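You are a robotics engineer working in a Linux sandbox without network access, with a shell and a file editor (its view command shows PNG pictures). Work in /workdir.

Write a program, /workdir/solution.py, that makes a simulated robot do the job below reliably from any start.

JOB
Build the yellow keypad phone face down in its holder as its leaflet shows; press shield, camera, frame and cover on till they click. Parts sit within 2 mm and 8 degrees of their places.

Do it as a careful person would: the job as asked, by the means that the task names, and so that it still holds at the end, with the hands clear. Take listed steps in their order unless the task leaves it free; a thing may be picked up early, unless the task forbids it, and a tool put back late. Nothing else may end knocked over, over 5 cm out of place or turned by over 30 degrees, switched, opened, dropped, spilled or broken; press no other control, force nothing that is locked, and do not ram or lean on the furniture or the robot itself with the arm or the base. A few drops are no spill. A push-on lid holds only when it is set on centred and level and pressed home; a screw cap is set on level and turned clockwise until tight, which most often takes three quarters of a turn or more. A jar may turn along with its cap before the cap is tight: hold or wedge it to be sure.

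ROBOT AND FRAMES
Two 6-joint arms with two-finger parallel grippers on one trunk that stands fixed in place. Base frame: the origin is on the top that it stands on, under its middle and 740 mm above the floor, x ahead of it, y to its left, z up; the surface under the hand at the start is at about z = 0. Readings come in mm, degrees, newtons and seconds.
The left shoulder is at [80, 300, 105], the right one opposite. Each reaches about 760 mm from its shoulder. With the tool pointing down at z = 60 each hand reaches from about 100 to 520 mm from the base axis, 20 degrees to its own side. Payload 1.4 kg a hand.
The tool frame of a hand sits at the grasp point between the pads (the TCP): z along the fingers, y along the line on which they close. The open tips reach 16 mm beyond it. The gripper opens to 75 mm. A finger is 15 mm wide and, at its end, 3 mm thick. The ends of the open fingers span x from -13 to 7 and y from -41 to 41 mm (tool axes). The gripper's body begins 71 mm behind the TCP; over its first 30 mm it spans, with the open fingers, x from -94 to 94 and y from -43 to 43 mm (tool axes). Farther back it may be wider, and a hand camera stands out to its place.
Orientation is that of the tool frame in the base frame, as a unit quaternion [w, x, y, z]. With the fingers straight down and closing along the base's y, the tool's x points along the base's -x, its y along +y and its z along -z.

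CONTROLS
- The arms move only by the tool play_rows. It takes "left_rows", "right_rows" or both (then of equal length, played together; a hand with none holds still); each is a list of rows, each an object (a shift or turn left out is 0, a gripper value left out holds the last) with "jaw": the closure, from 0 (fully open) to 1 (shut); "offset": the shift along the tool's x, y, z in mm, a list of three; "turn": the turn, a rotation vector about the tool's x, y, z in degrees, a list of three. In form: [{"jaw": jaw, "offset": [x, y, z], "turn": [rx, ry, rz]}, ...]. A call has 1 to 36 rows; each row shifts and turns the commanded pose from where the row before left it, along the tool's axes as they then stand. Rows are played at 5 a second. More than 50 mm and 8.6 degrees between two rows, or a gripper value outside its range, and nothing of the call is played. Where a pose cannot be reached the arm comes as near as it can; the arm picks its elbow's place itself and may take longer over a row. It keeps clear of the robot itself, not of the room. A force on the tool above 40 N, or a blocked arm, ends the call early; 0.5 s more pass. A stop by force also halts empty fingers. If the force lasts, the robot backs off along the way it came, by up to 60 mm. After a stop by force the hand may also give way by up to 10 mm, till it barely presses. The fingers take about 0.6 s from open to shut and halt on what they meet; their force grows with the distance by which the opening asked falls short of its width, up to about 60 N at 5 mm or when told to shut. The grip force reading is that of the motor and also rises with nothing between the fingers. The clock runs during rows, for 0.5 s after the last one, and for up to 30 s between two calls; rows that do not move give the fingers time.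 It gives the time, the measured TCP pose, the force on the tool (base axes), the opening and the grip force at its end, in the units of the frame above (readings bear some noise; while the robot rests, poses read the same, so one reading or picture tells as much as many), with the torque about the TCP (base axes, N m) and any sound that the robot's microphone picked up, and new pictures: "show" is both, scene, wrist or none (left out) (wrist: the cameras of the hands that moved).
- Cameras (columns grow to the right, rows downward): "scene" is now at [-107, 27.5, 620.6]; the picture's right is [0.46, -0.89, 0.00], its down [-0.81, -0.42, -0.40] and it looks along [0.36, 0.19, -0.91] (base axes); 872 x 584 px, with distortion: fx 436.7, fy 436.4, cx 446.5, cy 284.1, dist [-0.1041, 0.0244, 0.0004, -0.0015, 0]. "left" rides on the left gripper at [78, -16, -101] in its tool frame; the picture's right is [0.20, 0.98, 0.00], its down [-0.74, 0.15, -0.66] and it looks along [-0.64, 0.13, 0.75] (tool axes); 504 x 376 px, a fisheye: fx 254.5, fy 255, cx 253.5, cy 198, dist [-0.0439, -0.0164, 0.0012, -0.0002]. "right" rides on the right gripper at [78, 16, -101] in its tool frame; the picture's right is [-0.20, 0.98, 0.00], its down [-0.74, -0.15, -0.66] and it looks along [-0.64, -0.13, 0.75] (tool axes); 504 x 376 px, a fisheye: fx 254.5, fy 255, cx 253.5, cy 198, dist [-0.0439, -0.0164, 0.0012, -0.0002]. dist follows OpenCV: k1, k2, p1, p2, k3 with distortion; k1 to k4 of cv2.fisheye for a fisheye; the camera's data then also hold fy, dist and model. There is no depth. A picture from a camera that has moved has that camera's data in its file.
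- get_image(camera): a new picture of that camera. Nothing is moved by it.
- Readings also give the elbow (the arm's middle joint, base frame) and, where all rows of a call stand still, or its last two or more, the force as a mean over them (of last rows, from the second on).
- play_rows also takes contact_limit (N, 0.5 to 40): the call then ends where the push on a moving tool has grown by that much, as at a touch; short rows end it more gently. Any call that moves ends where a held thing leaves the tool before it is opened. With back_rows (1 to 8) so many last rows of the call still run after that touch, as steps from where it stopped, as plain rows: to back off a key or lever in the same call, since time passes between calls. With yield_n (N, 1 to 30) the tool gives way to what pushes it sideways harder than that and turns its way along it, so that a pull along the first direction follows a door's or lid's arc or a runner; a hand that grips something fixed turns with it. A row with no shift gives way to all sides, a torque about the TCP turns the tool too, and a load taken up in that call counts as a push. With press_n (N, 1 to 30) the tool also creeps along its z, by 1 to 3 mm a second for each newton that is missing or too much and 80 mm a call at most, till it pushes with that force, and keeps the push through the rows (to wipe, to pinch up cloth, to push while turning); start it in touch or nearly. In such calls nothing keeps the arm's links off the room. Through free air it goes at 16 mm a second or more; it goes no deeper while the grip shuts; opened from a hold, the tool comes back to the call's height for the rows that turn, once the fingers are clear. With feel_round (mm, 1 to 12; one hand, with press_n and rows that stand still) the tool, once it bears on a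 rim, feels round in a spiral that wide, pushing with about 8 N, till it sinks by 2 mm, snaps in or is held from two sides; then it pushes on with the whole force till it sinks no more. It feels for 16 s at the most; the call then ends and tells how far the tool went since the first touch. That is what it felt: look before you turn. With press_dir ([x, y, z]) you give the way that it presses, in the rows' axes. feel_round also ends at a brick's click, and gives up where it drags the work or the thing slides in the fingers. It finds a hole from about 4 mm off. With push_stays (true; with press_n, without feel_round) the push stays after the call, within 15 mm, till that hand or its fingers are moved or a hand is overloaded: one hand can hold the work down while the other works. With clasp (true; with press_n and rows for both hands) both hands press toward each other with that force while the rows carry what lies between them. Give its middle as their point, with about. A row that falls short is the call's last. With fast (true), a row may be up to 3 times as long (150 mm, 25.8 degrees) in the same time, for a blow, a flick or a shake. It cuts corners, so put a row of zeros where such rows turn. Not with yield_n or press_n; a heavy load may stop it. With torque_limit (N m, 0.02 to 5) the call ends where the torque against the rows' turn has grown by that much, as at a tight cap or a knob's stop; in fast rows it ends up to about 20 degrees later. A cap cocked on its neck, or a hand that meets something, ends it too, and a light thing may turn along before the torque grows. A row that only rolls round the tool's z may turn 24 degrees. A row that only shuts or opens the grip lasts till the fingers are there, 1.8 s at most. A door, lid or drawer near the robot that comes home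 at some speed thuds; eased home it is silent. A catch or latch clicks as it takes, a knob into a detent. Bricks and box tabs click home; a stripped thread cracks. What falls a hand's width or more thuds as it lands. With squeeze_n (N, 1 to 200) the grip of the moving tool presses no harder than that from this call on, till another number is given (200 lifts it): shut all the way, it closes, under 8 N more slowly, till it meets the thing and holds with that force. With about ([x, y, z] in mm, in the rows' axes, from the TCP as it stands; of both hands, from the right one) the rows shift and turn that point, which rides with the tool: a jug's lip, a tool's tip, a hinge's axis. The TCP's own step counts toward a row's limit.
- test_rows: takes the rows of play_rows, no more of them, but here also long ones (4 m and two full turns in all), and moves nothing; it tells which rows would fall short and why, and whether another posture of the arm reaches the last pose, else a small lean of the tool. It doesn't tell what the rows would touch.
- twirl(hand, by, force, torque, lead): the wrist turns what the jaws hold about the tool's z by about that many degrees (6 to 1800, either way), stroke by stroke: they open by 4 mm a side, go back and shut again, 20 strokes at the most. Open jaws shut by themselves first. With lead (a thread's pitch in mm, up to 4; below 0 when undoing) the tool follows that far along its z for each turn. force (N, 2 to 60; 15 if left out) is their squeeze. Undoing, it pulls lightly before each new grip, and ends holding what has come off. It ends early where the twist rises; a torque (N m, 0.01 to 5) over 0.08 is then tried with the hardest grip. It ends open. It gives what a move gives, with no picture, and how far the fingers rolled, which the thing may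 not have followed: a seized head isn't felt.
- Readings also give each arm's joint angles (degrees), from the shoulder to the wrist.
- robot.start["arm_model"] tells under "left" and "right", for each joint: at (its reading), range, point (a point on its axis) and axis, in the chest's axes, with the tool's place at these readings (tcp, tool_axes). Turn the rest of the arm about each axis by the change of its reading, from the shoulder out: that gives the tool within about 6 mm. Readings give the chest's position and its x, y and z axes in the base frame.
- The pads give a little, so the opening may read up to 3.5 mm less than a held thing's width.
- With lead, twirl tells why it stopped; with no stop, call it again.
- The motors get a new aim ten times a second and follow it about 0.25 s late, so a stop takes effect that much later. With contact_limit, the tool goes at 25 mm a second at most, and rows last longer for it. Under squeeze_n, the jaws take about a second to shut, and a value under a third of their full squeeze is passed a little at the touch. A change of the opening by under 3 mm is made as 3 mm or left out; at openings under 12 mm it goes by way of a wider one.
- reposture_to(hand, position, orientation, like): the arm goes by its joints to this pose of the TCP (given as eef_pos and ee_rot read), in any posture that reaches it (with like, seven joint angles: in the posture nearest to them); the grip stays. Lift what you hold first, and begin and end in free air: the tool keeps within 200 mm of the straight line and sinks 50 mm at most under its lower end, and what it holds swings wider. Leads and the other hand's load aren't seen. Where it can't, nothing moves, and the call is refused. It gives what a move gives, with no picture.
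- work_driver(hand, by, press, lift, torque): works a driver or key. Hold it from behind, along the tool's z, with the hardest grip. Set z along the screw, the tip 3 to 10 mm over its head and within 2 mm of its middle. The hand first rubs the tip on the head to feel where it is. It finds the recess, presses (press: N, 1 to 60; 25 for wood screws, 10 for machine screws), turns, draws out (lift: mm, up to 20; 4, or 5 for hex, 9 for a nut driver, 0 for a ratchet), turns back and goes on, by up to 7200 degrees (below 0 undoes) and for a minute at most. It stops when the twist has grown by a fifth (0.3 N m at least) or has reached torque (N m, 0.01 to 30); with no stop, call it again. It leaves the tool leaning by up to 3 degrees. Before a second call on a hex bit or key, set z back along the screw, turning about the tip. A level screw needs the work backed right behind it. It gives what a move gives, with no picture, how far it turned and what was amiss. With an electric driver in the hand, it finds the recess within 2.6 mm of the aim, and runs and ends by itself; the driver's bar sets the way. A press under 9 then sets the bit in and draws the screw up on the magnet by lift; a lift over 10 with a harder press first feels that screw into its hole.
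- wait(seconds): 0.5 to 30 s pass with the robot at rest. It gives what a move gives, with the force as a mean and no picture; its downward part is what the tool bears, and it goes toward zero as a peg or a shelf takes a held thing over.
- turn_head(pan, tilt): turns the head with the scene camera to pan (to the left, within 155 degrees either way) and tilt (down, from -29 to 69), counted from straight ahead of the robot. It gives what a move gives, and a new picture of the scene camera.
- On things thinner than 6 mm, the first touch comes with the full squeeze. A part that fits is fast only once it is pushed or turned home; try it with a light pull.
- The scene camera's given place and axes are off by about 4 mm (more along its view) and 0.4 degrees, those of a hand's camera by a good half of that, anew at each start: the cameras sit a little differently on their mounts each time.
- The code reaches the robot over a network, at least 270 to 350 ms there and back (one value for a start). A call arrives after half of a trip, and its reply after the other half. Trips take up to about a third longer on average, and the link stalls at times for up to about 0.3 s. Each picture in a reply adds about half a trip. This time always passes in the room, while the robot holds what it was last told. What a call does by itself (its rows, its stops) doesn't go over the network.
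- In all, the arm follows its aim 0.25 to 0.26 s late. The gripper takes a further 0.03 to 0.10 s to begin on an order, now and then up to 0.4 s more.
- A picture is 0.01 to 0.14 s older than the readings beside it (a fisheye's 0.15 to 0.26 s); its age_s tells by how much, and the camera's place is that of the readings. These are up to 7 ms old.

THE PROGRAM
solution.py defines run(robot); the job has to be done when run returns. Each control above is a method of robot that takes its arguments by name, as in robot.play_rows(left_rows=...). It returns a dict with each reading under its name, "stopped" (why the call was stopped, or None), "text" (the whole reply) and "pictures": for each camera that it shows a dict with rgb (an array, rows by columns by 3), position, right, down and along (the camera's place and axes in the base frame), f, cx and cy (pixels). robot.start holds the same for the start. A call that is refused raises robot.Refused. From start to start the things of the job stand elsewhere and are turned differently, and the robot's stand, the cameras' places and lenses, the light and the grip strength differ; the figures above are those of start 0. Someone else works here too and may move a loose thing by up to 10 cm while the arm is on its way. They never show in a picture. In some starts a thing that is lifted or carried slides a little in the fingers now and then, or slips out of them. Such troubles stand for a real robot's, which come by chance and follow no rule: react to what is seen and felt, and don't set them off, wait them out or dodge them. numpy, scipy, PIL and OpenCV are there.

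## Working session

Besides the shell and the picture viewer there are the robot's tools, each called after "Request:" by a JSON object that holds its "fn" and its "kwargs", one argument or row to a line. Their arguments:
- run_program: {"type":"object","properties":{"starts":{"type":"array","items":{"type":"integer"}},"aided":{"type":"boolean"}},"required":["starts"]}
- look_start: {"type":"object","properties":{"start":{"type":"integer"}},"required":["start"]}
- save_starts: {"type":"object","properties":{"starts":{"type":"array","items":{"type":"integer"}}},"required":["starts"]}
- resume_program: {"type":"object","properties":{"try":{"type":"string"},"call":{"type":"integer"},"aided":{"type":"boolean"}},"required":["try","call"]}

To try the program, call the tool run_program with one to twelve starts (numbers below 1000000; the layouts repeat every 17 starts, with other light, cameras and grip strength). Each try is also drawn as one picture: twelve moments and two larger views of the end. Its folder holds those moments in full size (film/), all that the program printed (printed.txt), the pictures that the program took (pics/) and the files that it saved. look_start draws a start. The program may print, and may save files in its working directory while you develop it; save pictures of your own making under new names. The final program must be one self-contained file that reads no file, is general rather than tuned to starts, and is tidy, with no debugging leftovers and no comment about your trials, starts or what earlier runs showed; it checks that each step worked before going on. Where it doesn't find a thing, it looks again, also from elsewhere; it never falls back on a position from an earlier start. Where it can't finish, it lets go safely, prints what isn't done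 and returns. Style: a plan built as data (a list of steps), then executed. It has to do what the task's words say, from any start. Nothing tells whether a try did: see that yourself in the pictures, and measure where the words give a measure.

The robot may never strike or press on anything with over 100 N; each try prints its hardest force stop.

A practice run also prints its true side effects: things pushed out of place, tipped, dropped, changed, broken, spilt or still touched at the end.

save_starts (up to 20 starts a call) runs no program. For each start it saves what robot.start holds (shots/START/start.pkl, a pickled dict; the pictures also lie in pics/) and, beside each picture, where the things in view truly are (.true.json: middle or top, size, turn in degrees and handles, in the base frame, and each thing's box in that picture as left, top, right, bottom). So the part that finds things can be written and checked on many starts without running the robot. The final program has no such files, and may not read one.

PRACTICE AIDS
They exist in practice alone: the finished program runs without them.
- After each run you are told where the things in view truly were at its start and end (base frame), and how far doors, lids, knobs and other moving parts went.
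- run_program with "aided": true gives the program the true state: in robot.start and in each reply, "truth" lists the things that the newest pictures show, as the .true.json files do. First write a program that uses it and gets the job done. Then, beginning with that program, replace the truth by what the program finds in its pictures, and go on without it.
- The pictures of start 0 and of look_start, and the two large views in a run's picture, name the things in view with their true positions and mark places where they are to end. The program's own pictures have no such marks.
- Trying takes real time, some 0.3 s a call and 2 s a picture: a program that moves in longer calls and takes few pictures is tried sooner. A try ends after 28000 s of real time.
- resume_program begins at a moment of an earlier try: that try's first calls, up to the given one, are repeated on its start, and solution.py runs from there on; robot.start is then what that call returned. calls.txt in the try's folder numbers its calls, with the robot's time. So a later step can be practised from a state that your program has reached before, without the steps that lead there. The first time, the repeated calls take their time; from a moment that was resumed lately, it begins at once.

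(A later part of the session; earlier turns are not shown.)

```bash
cd /workdir/dev; cat src/d_chain.py src/e_things.py src/f_map.py
```

```text
# ---------------------------------------------------------------- kinematics

# The hand's frame lies between the finger ends: z up the fingers, y along their closing, x away from the camera.
HAND = pose((0, 0, 16), np.diag([-1.0, 1.0, -1.0]))


def hand_pose(tips, yaw, pitch=0.0):
    """The hand with its finger ends at a point, turned by yaw and pointing away from the camera by pitch."""
    return pose(tips, turn("z", yaw) @ turn("y", -pitch))


class Chain:
    """Forward and inverse kinematics of one arm."""

    def __init__(self, start, side):
        model = start["arm_model"][side]
        chest = pose(start["chest position"], upright(start["chest axes"]))
        self.joints = [index for index, axis in enumerate(model["axis"]) if any(axis)]
        self.rest = np.array(model["at"])[self.joints]
        self.limits = np.array(model["range"])[self.joints]
        self.points = carry(chest, np.array(model["point"])[self.joints])
        axes = np.array(model["axis"])[self.joints] @ chest[:3, :3].T
        self.axes = axes / np.linalg.norm(axes, axis=1, keepdims=True)
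        self.home = chest @ pose(model["tcp"], upright(model["tool_axes"])) @ HAND

    def forward(self, angles):
        """The hand's pose, and each joint's axis and a point on it."""
        link, axes, points = np.eye(4), [], []
        for axis, point, angle in zip(self.axes, self.points, angles - self.rest):
            axes.append(link[:3, :3] @ axis)
            points.append(carry(link, point))
            spin = turn(axis, angle)
            link = link @ pose(point - spin @ point, spin)
        return link @ self.home, np.array(axes), np.array(points)

    def hand(self, angles):
        return self.forward(angles)[0]

    def jacobian(self, angles, frame=np.eye(4)):
        """The small step, in its own axes, that a frame fixed to the hand takes for a degree of each joint."""
        hand, axes, points = self.forward(angles)
        place = hand @ frame
        shifts = np.cross(axes, place[:3, 3] - points) * np.pi / 180
        return np.vstack([(shifts @ place[:3, :3]).T, (axes @ place[:3, :3]).T])

    def solve(self, goal, angles=None):
        """Joint angles for a pose of the hand whatever their limits, or None."""
        if angles is None:
            bearing = np.degrees(np.arctan2(*(goal[:2, 3] - self.points[0, :2])[::-1]))
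            swing = (bearing - yaw_of(self.home)) * self.axes[0, 2]
            roll = wrap(yaw_of(goal) - bearing) * self.axes[-1, 2]
            angles = self.rest + (swing, 0, 20, -20, 0, roll)
        weights = np.array([1, 1, 1, 3, 3, 3])
        for _ in range(25):
            error = step_of(inv(self.hand(angles)) @ goal) * weights
            if np.abs(error).max() < 0.02:
                return angles
            slope = self.jacobian(angles) * weights[:, None]
            change = np.linalg.solve(slope.T @ slope + 0.02 * np.eye(6), slope.T @ error)
            angles = angles + change * min(1, 25 / np.abs(change).max())
        return None

    def room(self, angles):
        """Degrees left to the nearest end of a joint."""
        return -99.0 if angles is None else np.minimum(angles - self.limits[:, 0], self.limits[:, 1] - angles).min()
# ---------------------------------------------------------------- the things of the job
# Each thing's frame has its origin under its middle, x across the phone and y toward the phone's top.
# A colour is that of the top, or a pair for top and sides.

YELLOW = ((203, 160, 41), (108, 77, 15))
GREY = ((72, 74, 72), (43, 42, 38))
DECK = ((62, 64, 60), (43, 42, 38))
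WOOD = ((172, 153, 120), (80, 68, 50))
RAIL = ((185, 166, 131), (80, 68, 50))
STEEL = ((184, 186, 186), (61, 79, 99))
BLACK = ((19, 30, 21), (19, 30, 21))
FINGER = ((42, 42, 43), (42, 42, 43))
GOLD, TIN, DARK, PALE = (165, 146, 62), (200, 196, 180), (40, 39, 34), (202, 201, 160)


def shell_look():
    look = ring(box(0, 0, 53, 131, 0, 2, YELLOW, 6.4), box(0, -32, 40.4, 42, 0, 2, YELLOW, 0.01))
    look += ring(box(0, 0, 56, 134, 0, 4.8, YELLOW, 7.9), box(0, 0, 53, 131, 0, 4.8, YELLOW, 6.4))
    look += box(0, 21.5, 35.4, 44.4, 2, 2, (45, 44, 35)) + box(0, 55.6, 10, 1.2, 2, 2, (131, 89, 8))
    for side in (-1, 1):
        for y in (57.2, -60.2):
            look += disc(18 * side, y, 4.6, 2, 5.9, YELLOW)
        for y in (36.4, -42):
            look += box(25.5 * side, y, 1.1, 11, 2, 6.2, YELLOW)
    look += disc(18, 57.2, 2, 5.9, 9, (197, 172, 104)) + disc(-18, -60.2, 2, 5.9, 9, (197, 172, 104))
    for y, width, length, leg in ((55.6, 17.4, 9.4, 3), (21.5, 43.4, 53.4, 7), (-32, 46.4, 48.4, 7)):
        look += guides(0, y, width, length, leg, leg, 1.1, 2, 3.7, YELLOW)
    return look


def board_look():
    look = box(0, 0, 48, 125, 0, 1.3, ((55, 108, 66), (10, 14, 10))) + box(7, 33.2, 12, 10, 1.3, 2.1, (42, 48, 39))
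    for x, y, width, length in ((-16, 53.2, 8, 8), (0, 53.2, 9, 9), (-16, 33.2, 7, 15), (2, -52, 22, 15)):
        look += guides(x, y, width + 1, length + 1, 2.6, 2.6, 1.2, 1.3, 2.9, BLACK) + box(x, y, 4.4, 4.4, 1.3, 1.3, GOLD)
    look += guides(7, 33.2, 27, 19, 2.6, 2.6, 1.2, 1.3, 2.9, BLACK)
    look += guides(0, -10, 26, 16, 4.5, 4.5, 1.3, 1.3, 2.8, (131, 153, 121))
    for x in (-7, 0):
        for y in (-13, -10, -7):
            look += box(x, y, 2.6, 1.6, 1.3, 1.3, GOLD)
    for x, y in ((18, 57.2), (-18, -60.2)):
        look += disc(x, y, 4.8, 1.3, 1.3, GOLD) + disc(x, y, 2.8, 1.3, 1.3, (90, 94, 65))
    return look


def back_marks(top, slot_length, slot_colour):
    """Lamp window, camera window and speaker slots, as frame and cover both have them."""
    look = disc(-16, 53.7, 6, top, top, PALE) + disc(0, 53.7, 8, top, top, DARK)
    for x in range(-6, 11, 4):
        look += box(x, -52, 1.2, slot_length, top, top, slot_colour)
    return look


def frame_look():
    look = ring(box(0, 0, 56, 134, 0, 5, GREY, 7.9), box(0, -8.65, 50.4, 59.9, 0, 5, GREY, 0.01))
    look += box(0, 16.9, 50.4, 8.8, 3.9, 4.9, DECK) + box(0, -35.1, 50.4, 7, 3.9, 4.9, DECK)
    for edge, way in ((21.3, 1), (-38.6, -1)):
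        (outline, *rest), = box(0, 0, 51.8, 129.8, 5, 8.9, GREY, 5.8)
        cut = outline[:, 1] * way < 0
        outline[cut] = np.c_[np.sign(outline[cut, 0]) * 25.9, np.full(cut.sum(), edge)]
        look.append((outline, *rest))
    look += guides(0, -8.9, 39.4, 57.4, 8, 8, 1.1, 4.9, 8.2, DECK)
    for x in (6.2, 9.7, 13.2):
        look += box(x, 20.5, 1.8, 1.2, 5.9, 8.4, (GOLD, GOLD))
    return look + back_marks(8.9, 12, (52, 54, 52))


def cover_look():
    return box(0, 0, 56, 134, 0, 7, YELLOW, 7.9) + back_marks(7, 10, (106, 81, 30))


def keypad_look():
    rubber = ((211, 208, 198), (85, 80, 71))
    look = box(0, 0, 45, 47, 0, 5.3, rubber) + disc(0, 15.9, 11.7, 5.3, 5.3, DARK) + disc(0, 15.9, 6.2, 5.3, 5.3, rubber)
    for x in (-12.6, 0, 12.6):
        for row in range(4):
            look += disc(x, 5.9 - 7.5 * row, 4.1, 5.3, 5.3, DARK)
    return look


def display_look():
    return (box(0, 0, 42, 52, 2.9, 3.6, ((159, 157, 152), (190, 190, 190)))
            + box(0, -17.4, 22.2, 17.2, 3.6, 3.6, (200, 109, 36)) + box(0, -12, 16, 2.8, 3.6, 3.6, (118, 88, 26)))


def shield_look():
    look = box(0, 0, 26, 18, 2.9, 3.6, ((162, 162, 158), (190, 190, 190)))
    for column in range(-2, 3):
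        for row in range(-1, 2):
            look += disc(4.07 * column, 4.07 * row, 1.2, 3.6, 3.6, (19, 16, 8))
    return look


def battery_look():
    look = box(0, 0, 38, 56, 0, 4.9, ((60, 128, 76), (43, 64, 36))) + box(0, 25.65, 38, 4.7, 4.9, 4.9, (49, 49, 38))
    for x in (6.1, 9.6, 13.1):
        look += box(x, 25.65, 2, 3, 4.9, 4.9, GOLD)
    return look + box(0, 2.7, 18, 2.5, 4.9, 4.9, (134, 164, 127)) + box(0, -2.3, 28, 2.5, 4.9, 4.9, (134, 164, 127))


def sim_look():
    outline = np.array([(12.5, 7.5), (-12.5, 7.5), (-12.5, -7.5), (9.8, -7.5), (12.5, -4.8)])
    return [(outline, 0, 0.7, ((200, 196, 180), (152, 141, 138)))] + box(-7.7, 0, 7, 12.5, 0.7, 0.7, (111, 62, 125))


def holder_look():
    look = box(0, 0, 68.5, 147, 0, 20.2, STEEL) + box(0, 72, 17.6, 4.5, 20.2, 20.2, (150, 56, 48))
    look += guides(0, 0, 58.6, 136.6, 20.9, 20.3, 3.1, 20.2, 24, (STEEL[0], (99, 100, 101)))
    for y in (-85.8, 85.8):
        look += box(0, y, 23, 21, 0, 2, STEEL) + disc(0, y, 7.4, 2, 3.5, ((191, 189, 187), (99, 100, 101)))
    return look


def housing_rack_look():
    return box(0, 0, 340, 160, 0, 5.3, WOOD) + box(0, 44.2, 330, 6.5, 5.3, 13, RAIL) + box(0, -44.2, 330, 6.5, 5.3, 13, RAIL)


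def small_rack_look():
    look = box(0, 0, 136, 270, 0, 5.3, WOOD)
    for part in PARTS.values():
        if part.rack == "small rack":
            look += box(*part.slot, 0.8 * part.size[0], 0.8 * part.size[1], 5.3, RACK_TOP, RAIL)
    return look


@dataclass
class Part:
    size: tuple      # width, length and height of what the fingers take hold of
    look: list       # prisms
    rack: str        # the rack that has a slot for it
    slot: tuple      # where on that rack
    host: str        # what it goes into
    seat: tuple      # where in the host
    depth: float     # how far the guides of the seat stand up round it
    grips: tuple     # best first: (axis along which the fingers close, their offset along the other axis)
    tips: tuple      # least and greatest height of the finger ends over its underside when it is held
    same: int = 360  # the least turn after which it is the same again


RACK_TOP = 13.0
PARTS = {
    "shell": Part((56, 134, 4.8), shell_look(), "housing rack", (129, 0),
                  "holder", (0, 0, 22), 2.5, (("x", 0),), (0.3, 2.6)),
    "earpiece": Part((16, 8, 3.7), box(0, 0, 16, 8, 0, 3.7, ((70, 94, 148), (50, 58, 82))) + box(0, 0, 9.2, 5.5, 3.7, 3.7, TIN),
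                     "small rack", (42.2, -112.3), "shell", (0, 55.6, 2), 1.7, (("x", 0), ("y", 0)), (0.9, 2.0), 180),
    "display": Part((42, 52, 3.6), display_look(), "small rack", (-35.4, -7.9),
                    "shell", (0, 21.5, 2), 1.7, (("x", 0), ("y", 0)), (0.0, 1.8)),
    "keypad": Part((45, 47, 5.3), keypad_look(), "small rack", (-35.4, -90.6),
                   "shell", (0, -32, 0.2), 1.7, (("x", 4),), (2.0, 3.5)),
    "board": Part((48, 125, 1.3), board_look(), "housing rack", (43, 0),
                  "shell", (0, 0, 6), 2.5, (("x", 0),), (-1.3, -0.1)),
    "camera": Part((9, 9, 3.6), box(0, 0, 9, 9, 0, 3.6, ((44, 41, 36), (44, 41, 36))) + disc(0, 0, 5.3, 3.6, 3.6, (58, 66, 81)),
                   "small rack", (42.2, -36.9), "board", (0, 53.2, 1.3), 1.6, (("x", 0), ("y", 0)), (0.9, 1.9), 90),
    "shield": Part((26, 18, 3.6), shield_look(), "small rack", (42.2, -76.2),
                   "board", (7, 33.2, 1.3), 1.6, (("y", 0), ("x", 0)), (0.4, 1.8), 180),
    "motor": Part((7, 15, 4.2), box(0, 0, 7, 15, 0, 4.2, ((150, 60, 46), (89, 37, 24))) + box(0, 0, 4.2, 9.1, 4.2, 4.2, TIN),
                  "small rack", (42.2, 38.6), "board", (-16, 33.2, 1.3), 1.6, (("x", 0), ("y", 0)), (0.9, 2.2), 180),
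    "lamp": Part((8, 8, 3.5), box(0, 0, 8, 8, 0, 3.5, ((179, 175, 155), (102, 103, 91))) + disc(0, 0, 5, 3.5, 4, ((195, 170, 62),) * 2),
                 "small rack", (42.2, 0.3), "board", (-16, 53.2, 1.3), 1.6, (("x", 0), ("y", 0)), (0.8, 1.8), 90),
    "sim": Part((25, 15, 0.8), sim_look(), "small rack", (42.2, 117),
                "board", (0, -10, 1.3), 1.5, (("y", 0), ("x", 0)), (-1.1, -0.1)),
    "speaker": Part((22, 15, 4), box(0, 0, 22, 15, 0, 4, ((51, 46, 40), (51, 46, 40))) + disc(0, 0, 12.6, 4, 4, (177, 145, 68))
                    + disc(0, 0, 6.9, 4, 4, (71, 66, 53)),
                    "small rack", (42.2, 79), "board", (2, -52, 1.3), 1.6, (("y", 0), ("x", 0)), (0.8, 2.1), 180),
    "frame": Part((56, 134, 5), frame_look(), "housing rack", (-43, 0),
                  "shell", (0, 0, 4.9), 2.0, (("x", 0),), (0.5, 2.8)),
    "battery": Part((38, 56, 4.9), battery_look(), "small rack", (-35.4, 79),
                    "frame", (0, -8.9, 4.9), 3.3, (("x", 0),), (0.3, 2.8)),
    "cover": Part((56, 134, 7), cover_look(), "housing rack", (-129, 0),
                  "frame", (0, 0, 5), 3.0, (("x", 0),), (1.0, 4.0)),
}
LOOKS = {name: part.look for name, part in PARTS.items()}
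LOOKS.update({"holder": holder_look(), "housing rack": housing_rack_look(), "small rack": small_rack_look()})

# A finger's cross-sections: height over its end, near and far edge, inner and outer face.
FINGER_SECTIONS = np.array([(0, -6.4, 4.6, 0, 2.6), (3, -6.3, 7.5, 0, 3.35), (8, -6.2, 12.2, 0.1, 4.3),
                            (16, -6.2, 19.6, 0.3, 5.6), (28, -6.4, 30, 0.9, 7.8), (42, -6.4, 41.5, 1.7, 13.7),
                            (56, -6, 52, 2.7, 21), (72, -6, 52, 2.7, 27)])
PALM = np.array([(x, y, z) for x in (10, 45) for y in (-52, 52) for z in (70, 125)], float)


def finger_section(height, width, side):
    """The corners of one finger's cross-section, in the hand's frame."""
    near, far, inner, outer = (np.interp(height, FINGER_SECTIONS[:, 0], column) for column in FINGER_SECTIONS.T[1:])
    corners = np.array([(near, inner), (far, inner), (far, outer), (near, outer)]) + (0, width / 2)
    return (corners * (1, side))[::side]


def fingers_look(width):
    return [(finger_section(height + 0.5, width, side), height, height + 1, FINGER)
            for side in (-1, 1) for height in range(50)]
# ---------------------------------------------------------------- the map


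def doubt_of(*sigmas):
    return np.diag(np.array(sigmas, float) ** 2)


class Map:
    """Where everything is: a tree of frames and the errors of the arms' readings, under one Kalman filter.

    A frame's error is a small step in its own axes. The frame None is the robot's base.
    """

    def __init__(self):
        self.state, self.cov = np.zeros(0), np.zeros((0, 0))
        self.slots, self.parents, self.places, self.arms = {}, {}, {}, {}

    def reserve(self, name, doubt):
        """Gives a name its slot in the state, with errors that depend on nothing else."""
        if name not in self.slots:
            self.slots[name] = slice(len(self.state), len(self.state) + len(doubt))
            self.state, self.cov = np.pad(self.state, (0, len(doubt))), np.pad(self.cov, (0, len(doubt)))
        slot = self.slots[name]
        self.cov[slot], self.cov[:, slot] = 0, 0
        self.cov[slot, slot] = doubt
        return slot

    def put(self, name, parent, place, doubt):
        self.reserve(name, doubt)
        self.parents[name], self.places[name] = parent, place

    def children(self, name):
        return [child for child, parent in self.parents.items() if parent == name]

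    def locate(self, name):
        """A frame's pose, and how its error depends on the state."""
        slope = np.zeros((6, len(self.state)))
        if name is None:
            return np.eye(4), slope
        if name in self.arms:
            place, slope[:, self.slots[name]] = self.arms[name].true_pose()
            return place, slope
        outer, slope = self.locate(self.parents[name])
        slope = adjoint(inv(self.places[name])) @ slope
        slope[:, self.slots[name]] += np.eye(6)
        return outer @ self.places[name], slope

    def between(self, outer, name):
        (origin, outer_slope), (place, slope) = self.locate(outer), self.locate(name)
        place = inv(origin) @ place
        return place, slope - adjoint(inv(place)) @ outer_slope

    def pose(self, name, outer=None):
        return self.between(outer, name)[0]

    def hand_to(self, name, parent):
        """From now on the frame rides with another parent."""
        place, slope = self.between(parent, name)
        change = np.eye(len(self.state))
        change[self.slots[name]] = slope
        self.cov = change @ self.cov @ change.T
        self.parents[name], self.places[name] = parent, place

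    def loosen(self, name, doubt):
        self.cov[self.slots[name], self.slots[name]] += doubt

    def fade(self, indices, share, doubt):
        """Some errors are partly drawn anew."""
        self.state[indices] *= share
        self.cov[indices] *= share
        self.cov[:, indices] *= share
        self.cov[indices, indices] += (1 - share * share) * doubt

    def learn(self, slope, doubt, step, information):
        """Takes in a finding: something with this slope and doubt was corrected by `step` on that information."""
        gain = self.cov @ slope.T @ np.linalg.inv(doubt)
        self.cov = self.cov - gain @ (doubt - np.linalg.inv(np.linalg.inv(doubt) + information)) @ gain.T
        self.cov = (self.cov + self.cov.T) / 2
        self.state += gain @ step
        for name in self.places:
            self.places[name] = self.places[name] @ nudge(self.state[self.slots[name]])
            self.state[self.slots[name]] = 0

    def measure(self, outer, name, place, sigmas):
        """Takes in that a frame has this pose in another, within so much on each axis."""
        guess, slope = self.between(outer, name)
        doubt = slope @ self.cov @ slope.T + 1e-6 * np.eye(6)
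        information = np.linalg.inv(doubt_of(*sigmas))
        step = np.linalg.solve(np.linalg.inv(doubt) + information, information @ step_of(inv(guess) @ place))
        self.learn(slope, doubt, step, information)
```

```bash
cd /workdir/dev; cat src/g_hand.py src/h_sight.py src/i_job.py
```

```text
# ---------------------------------------------------------------- the hands

DRAG = np.array([0.35, 0.65, 0.42, 0.4, 0.5, 0.5])      # friction: how far each joint trails its command
STIFFNESS = np.radians([80, 80, 80, 20, 20, 20])        # N m for a degree
SAG = np.array([0, -0.05, 0.1, 0, 0, 0])
# Errors of an arm's readings: joint offsets, joint gains per 100 degrees, the foot's pose, and what those leave over.
OFFSET, GAIN, FOOT, LOOSE = slice(0, 6), slice(6, 12), slice(12, 18), slice(18, 24)
LOOSE_DOUBT = np.array([0.5, 0.5, 0.45, 0.15, 0.15, 0.12]) ** 2
ARM_DOUBT = np.diag(np.r_[np.array([0.4, 0.4, 0.5, 2.2, 1.8, 2.2] + [0.5] * 6 + [15, 15, 15, 0.2, 0.3, 0.2]) ** 2, LOOSE_DOUBT])
OPEN = 75.0


class Trouble(Exception):
    """A step did not go as it should."""


class Hand:
    """One arm with its gripper and camera. Goals are true poses, as far as the map knows them."""

    def __init__(self, robot, world, side):
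        self.robot, self.world, self.side, self.camera = robot, world, side, side + " camera"
        self.chain = Chain(robot.start, side)
        self.angles, self.sag, self.drag, self.holding = self.chain.rest, SAG.copy(), DRAG.copy(), None
        self.resume()
        self.slot = world.reserve(side, ARM_DOUBT)
        world.arms[side] = self
        world.state[self.slot][[OFFSET.start + 1, FOOT.start + 4]] = 0.7, -0.9
        world.measure(None, side, self.chain.home, (1.5, 1.5, 2.5, 50, 50, 50))
        mount = inv(self.chain.home) @ Picture(robot.start["pictures"][side], self.camera).read
        world.put(self.camera, side, mount, doubt_of(1.6, 1.6, 2.2, 0.2, 0.2, 0.2))
        world.put(side + " fingers", side, np.eye(4), np.zeros((6, 6)))
        self.note(robot.start)

    def true_pose(self, angles=None):
        """The hand's pose at these readings, and how it depends on the arm's errors."""
        angles = self.angles if angles is None else angles
        errors, travel = self.world.state[self.slot], (angles - self.chain.rest) / 100
        angles = angles + errors[OFFSET] + errors[GAIN] * travel
        foot = pose(self.chain.points[0])
        place = foot @ nudge(errors[FOOT]) @ inv(foot) @ self.chain.hand(angles) @ nudge(errors[LOOSE])
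        slope = self.chain.jacobian(angles)
        return place, np.hstack([slope, slope * travel, adjoint(inv(place) @ foot), np.eye(6)])

    @property
    def place(self):
        return self.true_pose()[0]

    def readings_for(self, goal):
        """The joint readings at which the hand truly has this pose, or None."""
        angles = self.chain.solve(goal)
        for _ in range(3):
            if angles is not None:
                angles = self.chain.solve(goal @ inv(self.true_pose(angles)[0]) @ self.chain.hand(angles), angles)
        return angles

    def reaches(self, *goals):
        return all(self.chain.room(self.readings_for(goal)) > 2.5 for goal in goals)

    def note(self, reply):
        """Takes in the readings; the position, which is given more finely, refines the angles."""
        angles = np.array(reply[self.side + "_joint angles"])[self.chain.joints]
        miss = carry(HAND @ inv(self.chain.hand(angles)), reply[self.side + "_eef_pos"])
        angles = angles + np.linalg.pinv(self.chain.jacobian(angles, inv(HAND))[:3]) @ miss
        share = 0.7 * np.exp(-np.linalg.norm(angles - self.angles) / 60) if (angles != self.angles).any() else 1.0
        self.world.fade(np.arange(len(self.world.state))[self.slot][LOOSE], share, LOOSE_DOUBT)
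        self.reply, self.angles, self.width = reply, angles, reply[self.side + "_width"]

    def resume(self):
        """Takes the command to be where the arm stands."""
        self.aim = self.angles - self.sag
        self.command = self.chain.hand(self.aim) @ inv(HAND)

    def rows(self, aims, pace):
        """Rows that take the command through these joint angles, with the height changing evenly."""
        rows = []
        for aim in aims:
            start, end = self.chain.hand(self.aim), self.chain.hand(aim)
            change = step_of(inv(start) @ end)
            lengths = np.linalg.norm(change[:3]) / 36, np.linalg.norm(change[3:]) / 7, np.abs(aim - self.aim).max() / 9
            count = int(max(lengths) / pace) + 1
            for share in np.arange(1, count + 1) / count:
                there = self.chain.hand(self.aim + share * (aim - self.aim))
                there[2, 3] = start[2, 3] + share * (end[2, 3] - start[2, 3])
                step = step_of(inv(self.command) @ there @ inv(HAND))
                offset, spin = step[:3].round(1), step[3:].round(2)
                rows.append({"offset": offset.tolist(), "turn": spin.tolist()})
                self.command = self.command @ nudge(np.r_[offset, spin])
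            self.aim = aim
        return rows

    def play(self, aims, pace=1.0, opening=None, look=False, **options):
        rows = self.rows(aims, pace)
        if opening is not None:
            rows[0]["jaw"] = float(np.clip(1 - opening / OPEN, 0, 1))
        for first in range(0, len(rows), 36):
            show = {"show": "wrist"} if look and first + 36 >= len(rows) else {}
            self.note(self.robot.play_rows(**{self.side + "_rows": rows[first:first + 36]}, **show, **options))
            if self.reply["stopped"] or "out of reach" in self.reply["text"]:
                self.resume()
                raise Trouble(f"the {self.side} arm stopped short: {self.reply['stopped'] or 'out of reach'}")

    def drive(self, angles, by_way_of=(), **options):
        """Takes the joints to these readings: each is led by its friction's lag, then left at ease."""
        way = angles - (by_way_of[-1] if len(by_way_of) else self.angles)
        far, moving = np.abs(way) > 1.0, np.abs(way) > 0.03
        edge = angles - self.sag + np.sign(way) * self.drag * moving
        lead_in = [edge - way * min(0.5, 2.0 / np.abs(way).max())] if np.abs(way).max() > 2.5 else []
        self.play([stop - self.sag for stop in by_way_of] + lead_in + [edge] * 3 + [angles - self.sag], **options)
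        miss = np.clip(self.angles - angles, -0.8, 0.8) * moving
        self.sag += miss * np.where(far, 0.5, 0.3)
        self.drag += np.where(far, 0.3 * (DRAG - self.drag), -0.3 * miss * np.sign(way))

    def go(self, *goals, **options):
        stops = [self.readings_for(goal) for goal in goals]
        if min(self.chain.room(stop) for stop in stops) < 1.0:
            raise Trouble(f"the {self.side} hand cannot get there")
        self.drive(stops[-1], stops[:-1], **options)

    def slopes(self, angles=None):
        """The hand's pose, and how its x, y, z and yaw in the base frame change with each joint."""
        place, slope = self.true_pose(angles)
        return place, np.vstack([place[:3, :3] @ slope[:3, OFFSET], place[2, :3] @ slope[3:, OFFSET]])

    def shoulder(self, rise):
        """The change of the readings by which the shoulder alone raises the hand by so much."""
        return np.eye(6)[1] * rise / self.slopes()[1][2, 1]

    def trim(self, goal, within, yaw_within, heights=(-np.inf, np.inf)):
        """Nudges shoulder and wrist toward the goal, unless the hand is near enough. Tells whether it was.

        While the hand is within `heights` of the goal, only the place counts where the shoulder would set it down.
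        """
        angles, joints = self.angles.copy(), [1, 3, 4, 5]
        for _ in range(3):
            place, slope = self.slopes(angles)
            error = np.r_[goal[:3, 3] - place[:3, 3], rotvec(goal[:3, :3] @ place[:3, :3].T)[2]]
            angles[joints] += np.linalg.solve(slope[:, joints], error)
        change = angles - self.angles
        shifts = np.linalg.norm(slope[:2], axis=0) * np.abs(change)
        level = heights[0] <= self.place[2, 3] - goal[2, 3] <= heights[1]
        wanted = np.array([False, not level, False, shifts[3] > within, shifts[4] > within, abs(change[5]) > yaw_within])
        if wanted.any():
            run_up = [] if level else [self.angles + np.eye(6)[1] * (min(change[1], 0) - 2.0)] * 2
            self.drive(self.angles + change * wanted, run_up, look=True)
        return not wanted.any()

    def leaning(self, force):
        """The command with which the hand, where it stands, pushes with this force."""
        torques = self.slopes()[1][:3].T @ force * 180 / np.pi / 1000
        return self.angles - self.sag + torques / STIFFNESS + np.eye(6)[1] * DRAG

    def grip(self, opening, squeeze=200, look=False):
        self.play([self.angles - self.sag] * 3, opening=opening, squeeze_n=squeeze, look=look)

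    def heard(self, sound):
        return sound in self.reply["text"].lower()

    def picture(self):
        """The picture of the last reply, or else a new one, with the gripper marked as hidden."""
        reply = self.reply if self.side in (self.reply.get("pictures") or {}) else self.robot.get_image(camera=self.side)
        picture = Picture(reply["pictures"][self.side], self.camera)
        hand = self.world.pose(self.side, self.camera)
        picture.hidden |= picture.outline(carry(hand, PALM))
        picture.fingers = np.zeros_like(picture.hidden)
        for side in (-1, 1):
            sections = [np.c_[finger_section(z, self.width, side), np.full(4, z)] for z in FINGER_SECTIONS[:, 0]]
            for pair in zip(sections, sections[1:]):
                picture.fingers |= picture.outline(carry(hand, np.vstack(pair)))
        return picture
# ---------------------------------------------------------------- looking

VIEW_DOUBT = doubt_of(0.12, 0.12, 0.2, 0.12, 0.12, 0.06)     # what no single picture can get better than


def assemble(world, name, without=None):
    """The prisms of a thing with all that lies on it."""
    prisms = list(LOOKS[name])
    for child in world.children(name):
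        if child != without:
            place = world.places[child]
            prisms += moved(assemble(world, child, without), *place[:3, 3], yaw_of(place))
    return prisms


def root_of(world, name):
    """The thing at the bottom of the stack in which a thing lies."""
    return root_of(world, world.parents[name]) if world.parents[name] in LOOKS else name


def cover_of(world, picture, name):
    """The pixels that a thing may cover."""
    shape = Shape(assemble(world, name))
    corners = [(x, y, z) for x in (shape.low[0] - 1, shape.high[0] + 1) for y in (shape.low[1] - 1, shape.high[1] + 1)
               for z in (0, shape.high[2])]
    return picture.outline(carry(world.pose(name, picture.camera), corners))


def observe(world, picture, name, hidden, without=None, least=0.5):
    """Aligns a thing's model with a picture and, if they match, tells the map. Returns the fit."""
    shape = Shape(assemble(world, name, without))
    guess, slope = world.between(picture.camera, name)
    doubt = slope @ world.cov @ slope.T + VIEW_DOUBT
    eye = inv(guess)[:3, 3]
    low, high = np.maximum(shape.low, eye - 1.7 * eye[2]), np.minimum(shape.high, eye + 1.7 * eye[2])
    if eye[2] < 20 or (high - low)[:2].min() < 4:
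        return Fit(guess, np.zeros((6, 6)), 0.0, 0.0)
    pixel = np.linalg.norm(eye - np.clip(eye * (1, 1, 0), low + (high - low) / 4, high - (high - low) / 4)) / picture.focal[0]
    cell = max(0.7 * pixel, np.sqrt(np.prod((high - low)[:2]) / 60000))
    if without:
        hidden = hidden | cover_of(world, picture, without)
    root = root_of(world, name)
    backdrop = None if root == name else (Shape(assemble(world, root, name)), world.pose(root, picture.camera))
    start, reach = guess, 3 * np.sqrt(doubt[0, 0] + doubt[1, 1] + doubt[2, 2] / 2)
    if reach > 9 * cell:
        turns = 2 * np.sqrt(doubt[5, 5]) * np.linspace(-1, 1, 5) if doubt[5, 5] > 2 else [0]
        for _, start in search(picture, shape, guess, reach, turns, max(2 * cell, reach / 30), hidden):
            pass
    if reach > 4 * cell:
        start = fit(picture, shape, guess, doubt, 2 * cell, start, hidden, (low, high), backdrop, 6).place
    found = fit(picture, shape, guess, doubt, cell, start, hidden, (low, high), backdrop)
    step = step_of(inv(guess) @ found.place)
    found.surprise = np.sqrt(step @ np.linalg.solve(doubt, step))
    if found.match > least and found.seen > 0.15 and found.surprise < 7:
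        world.learn(slope, doubt, step, found.information)
    return found


def observe_fingers(world, hand):
    """Learns how the hand's camera sits on its mount from the look of the empty fingers."""
    picture, shape = hand.picture(), Shape(fingers_look(hand.width), 0)
    guess, slope = world.between(hand.camera, hand.side + " fingers")
    doubt = slope @ world.cov @ slope.T + doubt_of(0.15, 0.1, 0.25, 0.02, 0.02, 0.02)
    window = ((-10, -hand.width / 2 - 12), (42, hand.width / 2 + 12))
    found = fit(picture, shape, guess, doubt, 1.2, window=window)
    found = fit(picture, shape, guess, doubt, 0.5, found.place, window=window)
    if found.match > 0.8:
        world.learn(slope, doubt, step_of(inv(guess) @ found.place), found.information)
    return found
# ---------------------------------------------------------------- handling parts

SQUEEZE = 20            # N
CLEAR = 56.0            # height at which the finger ends travel over the work
WALLS = {"display": 46.0, "keypad": 46.4}       # the most that the fingers may open inside the shell


def raised(place, rise):
    return pose((0, 0, rise)) @ place


def lifted(place, height):
    """The pose, raised to a height if it lies under it."""
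    return raised(place, max(0.0, height - place[2, 3]))


@dataclass
class Grasp:
    hand: Hand
    hold: np.ndarray    # the hand's pose in the part's frame
    axis: int           # the part's axis along which the fingers close
    spin: float         # how far the part is turned in the place that it goes to
    cost: float


def hold_for(part, axis, offset, yaw, pitch):
    """The hand's pose in a part's frame, with the pads' touching patch in the middle of its sides."""
    tips, lean = np.mean(part.tips), np.radians(pitch)
    patch = min(5.5, 0.5 * min(part.size[2] - tips, 3.0) / max(np.tan(lean), 1e-3))
    middle = np.array([offset * axis, offset * (1 - axis), tips + patch * np.sin(lean)])
    return hand_pose(middle, yaw, pitch) @ pose((6.4 - patch, 0, 0))


class Bench:
    """The two hands and the map, with the moves and looks that all steps share."""

    def __init__(self, robot):
        self.robot, self.world = robot, Map()
        self.hands = [Hand(robot, self.world, side) for side in ("left", "right")]
        self.active = None

    def park(self, hand):
        way = 1 if hand.side == "left" else -1
        up = next((place for place in (lifted(hand.place, z) for z in (120, 90, 60)) if hand.reaches(place)), None)
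        hand.go(*([] if up is None else [up]), hand_pose((260, 460 * way, 150), 40 * way, 25))
        if self.active is hand:
            self.active = None

    def travel(self, hand, goal, **options):
        """Up, across and down to a pose, with the other hand out of the way."""
        if self.active not in (None, hand):
            self.park(self.active)
        self.active = hand
        high = lifted(goal, min(hand.place[2, 3], 120))
        stops = [lifted(hand.place, CLEAR), lifted(high if hand.reaches(high) else goal, CLEAR), goal]
        hand.go(*[stop for stop in stops[:-1] if hand.reaches(stop)], goal, **options)

    def look(self, hand, name=None, held=False):
        """Looks with a hand's camera at a thing and at what it lies on, and at the held part if asked."""
        world, picture = self.world, hand.picture()
        hidden = grow(picture.fingers, 2).astype(np.uint8)
        found = None
        if hand.holding:
            if held:
                found = observe(world, picture, hand.holding, grow(picture.fingers, 1).astype(np.uint8))
            hidden |= cover_of(world, picture, hand.holding)
        if name:
            root = root_of(world, name)
            if root != name:
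                observe(world, picture, root, hidden, without=name if root == "holder" else None)
            found = observe(world, picture, name, hidden)
        return found

    def choose(self, name, target, spins):
        """The best grasp with which one hand reaches both a part and a place for it, or None."""
        part, source = PARTS[name], self.world.pose(name)
        options = []
        for rank, (axis, offset) in enumerate(part.grips):
            axis = "xy".index(axis)
            for pitch, yaw, spin, hand in itertools.product(range(0, 36, 5), (90, 270), spins, self.hands):
                hold = hold_for(part, axis, offset, yaw - 90 * axis, pitch)
                ends = source @ hold, target @ flat(0, 0, 0, spin) @ hold
                spokes = [end[:2, 3] - hand.chain.points[0, :2] for end in ends]
                rolls = [abs(wrap(yaw_of(end) - np.degrees(np.arctan2(y, x)))) for end, (x, y) in zip(ends, spokes)]
                if max(rolls) < 125:
                    cost = pitch + 8 * rank + 0.03 * max(rolls) + 0.02 * np.linalg.norm(spokes, axis=1).max()
                    options.append((Grasp(hand, hold, axis, spin, cost), ends))
        for grasp, ends in sorted(options, key=lambda option: option[0].cost):
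            if grasp.hand.reaches(*ends, *(raised(end, 30) for end in ends)):
                return grasp
        return None

    def pick(self, name, grasp):
        world, hand, part = self.world, grasp.hand, PARTS[name]
        width, play = part.size[grasp.axis], (part.tips[1] - part.tips[0]) / 2

        def goal():
            return world.pose(name) @ grasp.hold

        self.travel(hand, raised(goal(), 28), opening=min(width + 12, OPEN), look=True)
        self.look(hand, name)
        hand.drive(hand.readings_for(goal()) + hand.shoulder(9), look=True)
        for _ in range(4):
            self.look(hand, name)
            if hand.trim(goal(), 1.5, 2.0):
                break
        for _ in range(12):
            if hand.trim(goal(), 0.8, 1.0, (-play, play)):
                break
            self.look(hand, name)
        say('  pick err', err(hand, goal()))
        hand.grip(0, SQUEEZE)
        if not width - 3.5 < hand.width < width + 1.5:
            raise Trouble(f"the fingers did not close on the {name}")
        order = [0, 1, 2, 3, 4, 5] if grasp.axis else [1, 0, 2, 4, 3, 5]
        world.hand_to(name, hand.side)
        world.loosen(name, doubt_of(*np.array([0.3, 3, 0.2, 3, 0.7, 5])[order]))
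        world.measure(hand.side, name, inv(grasp.hold), np.array([99, 0.1, 99, 0.3, 99, 0.3])[order])
        hand.holding = name
        hand.go(raised(hand.place, 12), raised(hand.place, 25), look=True)
        self.look(hand, held=True)
        say('  in hand', step_of(inv(grasp.hold) @ world.pose(hand.side, name)), hand.width)

    def insert(self, name, grasp):
        world, hand, part = self.world, grasp.hand, PARTS[name]
        seat = flat(*part.seat, grasp.spin)
        yaw_within = np.degrees(0.5 / max(part.size[:2]))

        def goal(rise=0.0):
            return raised(world.pose(part.host) @ seat @ world.pose(hand.side, name), rise)

        self.travel(hand, goal(22), look=True)
        world.loosen(name, doubt_of(0.3, 0.3, 0.3, 0.3, 0.3, 0.3))
        self.look(hand, part.host, held=True)
        say('  in hand', step_of(inv(grasp.hold) @ world.pose(hand.side, name)), hand.width)
        hand.go(goal(12), look=True)
        self.look(hand, part.host)
        hand.drive(hand.readings_for(goal(part.depth)) + hand.shoulder(3.5), look=True)
        for _ in range(12):
            self.look(hand, part.host)
            if hand.trim(goal(part.depth), 0.22, yaw_within):
                break
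        say('  lined', err(hand, goal()))
        down = hand.angles + hand.shoulder(goal()[2, 3] - hand.place[2, 3]) - hand.sag + np.eye(6)[1] * (DRAG + 0.6)
        hand.play([down] * 5, pace=0.08, look=True)
        self.look(hand, part.host)
        say('  down', err(hand, goal()), hand.reply[hand.side + '_contact_force'], sounds(hand.reply))
        hand.grip(WALLS.get(name, part.size[grasp.axis] + 3.5))
        say('  open', hand.width, err(hand, goal()), sounds(hand.reply))
        hand.holding = None
        world.put(name, part.host, seat, doubt_of(0.8, 0.8, 0.8, 1.5, 1.5, 2))
        if part.host != "holder":
            world.loosen("shell", doubt_of(0.3, 0.3, 0, 0, 0, 0.2))
        hand.go(raised(hand.place, 8), pace=0.1)
        hand.go(raised(hand.place, 8), opening=min(OPEN, part.size[grasp.axis] + 30), look=True)
        self.look(hand, name)
        say('RESULT', name, step_of(inv(seat) @ world.places[name]), true(name))
```

```bash
cd /workdir/dev; cat x_dev.py x_one.py w.py; ls /workdir /workdir/runs
```

```text
# ---- development harness
import pickle, time, traceback, copy
np.set_printoptions(linewidth=220,suppress=True,precision=2)
NAMES={'shell':'front shell','keypad':'rubber keypad','display':'display module','earpiece':'blue earpiece','board':'circuit board','lamp':'torch lamp','motor':'vibration motor','speaker':'ringer speaker','sim':'sim card','battery':'green battery','shield':'shield can','camera':'square camera','frame':'inner frame','cover':'battery cover'}
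LOG=[]; TRUTH={}; LINES=[]
def slim(o):
    d={k:v for k,v in o.items() if k!='pictures'}
    d['pictures']={c:dict(p,rgb=cv2.imencode('.png',np.asarray(p['rgb']))[1].tobytes()) for c,p in (o.get('pictures') or {}).items()}
    return d
def say(*a):
    LINES.append('[%d] '%(len(LOG))+' '.join(('%.2f'%x if isinstance(x,float) else str(x)) for x in a))
class Spy:
    def __init__(s,robot):
        s._r=robot; s.start=robot.start; s.Refused=robot.Refused; LOG.append(('start',{},slim(robot.start))); s._t(robot.start)
    def _t(s,o):
        for t in o.get('truth') or []: TRUTH[t['name']]=t
    def __getattr__(s,n):
        def f(**k):
            o=getattr(s._r,n)(**k); LOG.append((n,k,slim(o))); s._t(o); return o
        return f
OBS=[]
_observe=observe
def observe(world,picture,name,hidden,without=None,**k):
    g=world.pose(name,picture.camera); snap=(dict(world.parents),dict(world.places))
    f=_observe(world,picture,name,hidden,without,**k)
    OBS.append(dict(i=len(LOG)-1,camera=picture.camera,name=name,without=without,guess=g,fit=(f.place,f.information,f.match,f.seen),snap=snap,root=world.pose(root_of(world,name),picture.camera),hidden=np.packbits(hidden)))
    say('   see',name,'m',f.match,'v',f.seen,'s',float(getattr(f,'surprise',0)),step_of(inv(g)@f.place))
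    return f
def finish():
    open('lines.txt','w').write('\n'.join(LINES)+'\n'); pickle.dump((LOG,OBS),open('log.pkl','wb'))
def tpose(t): return flat(*t['centre'][:2],t['foot_top_z'][0],t['yaw'])
def sounds(o): return [l for l in o['text'].split('\n') if not l.startswith(('left','right','time','chest','head'))]
def err(h,goal): return np.r_[h.place[:3,3]-goal[:3,3],rotvec(h.place[:3,:3]@goal[:3,:3].T)]
def true(name):
    t=TRUTH.get(NAMES[name],{}); return [t.get(k) for k in('centre','foot_top_z','yaw','tilt')]
def run(real):
    robot=Spy(real)
    try: experiment(robot)
    except Exception: print(traceback.format_exc()[-500:]); say(traceback.format_exc())
    finish()
def experiment(robot):
    B=Bench(robot); W=B.world
    for h in B.hands:
        observe_fingers(W,h); B.park(h)
        for w in(45,18): h.grip(w,look=True); say('fingers',observe_fingers(W,h).match,step_of(W.places[h.camera])[:3])
    o=robot.turn_head(pan=0,tilt=62); p=Picture(o['pictures']['scene'],'scene'); W.put('scene',None,p.read,doubt_of(4,4,5,.4,.4,.4))
    for name in('holder','housing rack','small rack'):
        W.put(name,None,flat(340,0,0,-90),doubt_of(10,10,.2,.05,.05,4))
    for n,part in PARTS.items():
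        if n not in('display','shield','lamp'): W.put(n,part.rack,flat(*part.slot,RACK_TOP),doubt_of(.4,.4,.1,.2,.2,.7))
    for name in('holder','housing rack','small rack'):
        r=search(p,Shape(assemble(W,name)),W.pose(name,'scene'),420,np.arange(-24,25,4) if name!='holder' else [-4,0,4],3.0,count=2)
        t=W.pose('scene')@r[0][1]; W.put(name,None,flat(*t[:2,3],0,yaw_of(t)),doubt_of(10,10,.2,.05,.05,3)); observe(W,p,name,p.hidden,least=0.35)
    for h in B.hands:
        g=hand_pose(W.pose('holder')[:3,3]+(30,0,55),0,10)
        if h.reaches(g): B.travel(h,g,look=True); B.look(h,'holder')
    for name in ORDER:
        part=PARTS[name]; say('=====',name); loose=name in('display','shield','lamp')
        if name not in W.parents:
            t=TRUTH[NAMES[name]]; W.put(name,None,tpose(t),doubt_of(2,2,.5,.2,.2,2))
        g=B.choose(name,W.pose(part.host)@pose(part.seat),range(0,360,part.same) if loose else[0]); h=g.hand
        say(h.side,'axis',g.axis,'spin',g.spin,'pitch %.0f'%tilt_of(g.hold),'cost',g.cost)
        B.pick(name,g); B.insert(name,g)
        if name in('camera','shield','frame','cover'):
            top=W.pose(name)@pose((0,0 if name!='frame' else 30,{'frame':8.9}.get(name,part.size[2]))); yaw=yaw_of(h.place)
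            goal=lambda r:hand_pose(top[:3,3]+(0,0,r),yaw,tilt_of(g.hold))@pose((1 if tilt_of(g.hold)<3 else 6,0,0))
            h.go(goal(8),opening=0,squeeze_n=10,look=True); B.look(h,name); h.drive(h.readings_for(goal(0))+h.shoulder(3),look=True); B.look(h,name); h.trim(goal(0),.6,9)
            h.play([h.angles+h.shoulder(goal(0)[2,3]-h.place[2,3])-h.sag+np.eye(6)[1]*(DRAG+.4)]*4); say('  touch',err(h,goal(0)))
            for F in(5,10,15,20,26):
                aim=h.leaning(np.array([0,0,-F])); h.play([aim]*4,pace=0.3); say('  press',F,err(h,goal(0)),h.reply[h.side+'_contact_force'],'lag',aim-h.angles,sounds(h.reply))
                if h.heard('click'): break
            h.play([h.angles-h.sag]*2,pace=.4); say('  eased',err(h,goal(0))); h.go(raised(h.place,15),opening=40,look=True); B.look(h,name); say('RESULT',name,step_of(inv(flat(*part.seat,g.spin))@W.places[name]),true(name))
    B.park(B.active)
ORDER=list(PARTS)
# loads the final-style sources for offline work
import glob, pickle, time, json, os
for f in sorted(glob.glob('/workdir/dev/src/*.py')): exec(compile(open(f).read(),f,'exec'))
from cam import tile, save
np.set_printoptions(linewidth=200,suppress=True,precision=2)
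def unslim(p): return dict(p,rgb=cv2.imdecode(np.frombuffer(p['rgb'],np.uint8),1)) if isinstance(p['rgb'],bytes) else p
def unslim_reply(o): return dict(o,pictures={c:unslim(p) for c,p in (o.get('pictures') or {}).items()})
def tpose(t): return flat(*t['centre'][:2],t['foot_top_z'][0],t['yaw'])
S8=[0,1,2,3,4,5,6,8,10,12,13,14]
NAMES={'shell':'front shell','keypad':'rubber keypad','display':'display module','earpiece':'blue earpiece','board':'circuit board','lamp':'torch lamp','motor':'vibration motor','speaker':'ringer speaker','sim':'sim card','battery':'green battery','shield':'shield can','camera':'square camera','frame':'inner frame','cover':'battery cover'}
def show(p,shape,T,cell=0.5,window=None,hidden=None):
    lo,hi=window or (shape.low-8,shape.high+8)
    sh=Sheet(np.array(lo),np.array(hi),shape.level,cell); im,val=sh.sample(p,T,hidden); c,cv=sh.paint(shape,inv(T)[:3,3])
    return np.hstack([(im*(0.4+0.8*val[...,None]))[::-1],dress(c,cv,im,val,0.45/cell)[::-1]*1.2])
class Fake:
    def __init__(s,start): s.start=start
/workdir:
__pycache__
dev
pics
runs
shots
solution.py
start0
tmp

/workdir/runs:
002_start1
003_start1
004_start10
005_start13
006_start7
007_start0
007_start1
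007_start3
008_start0
008_start1
008_start10
008_start12
008_start13
008_start14
008_start2
008_start3
008_start4
008_start5
008_start6
008_start8
009_start0
010_start0
010_start9
011_start0
011_start3
012_start10
012_start3
012_start9
```

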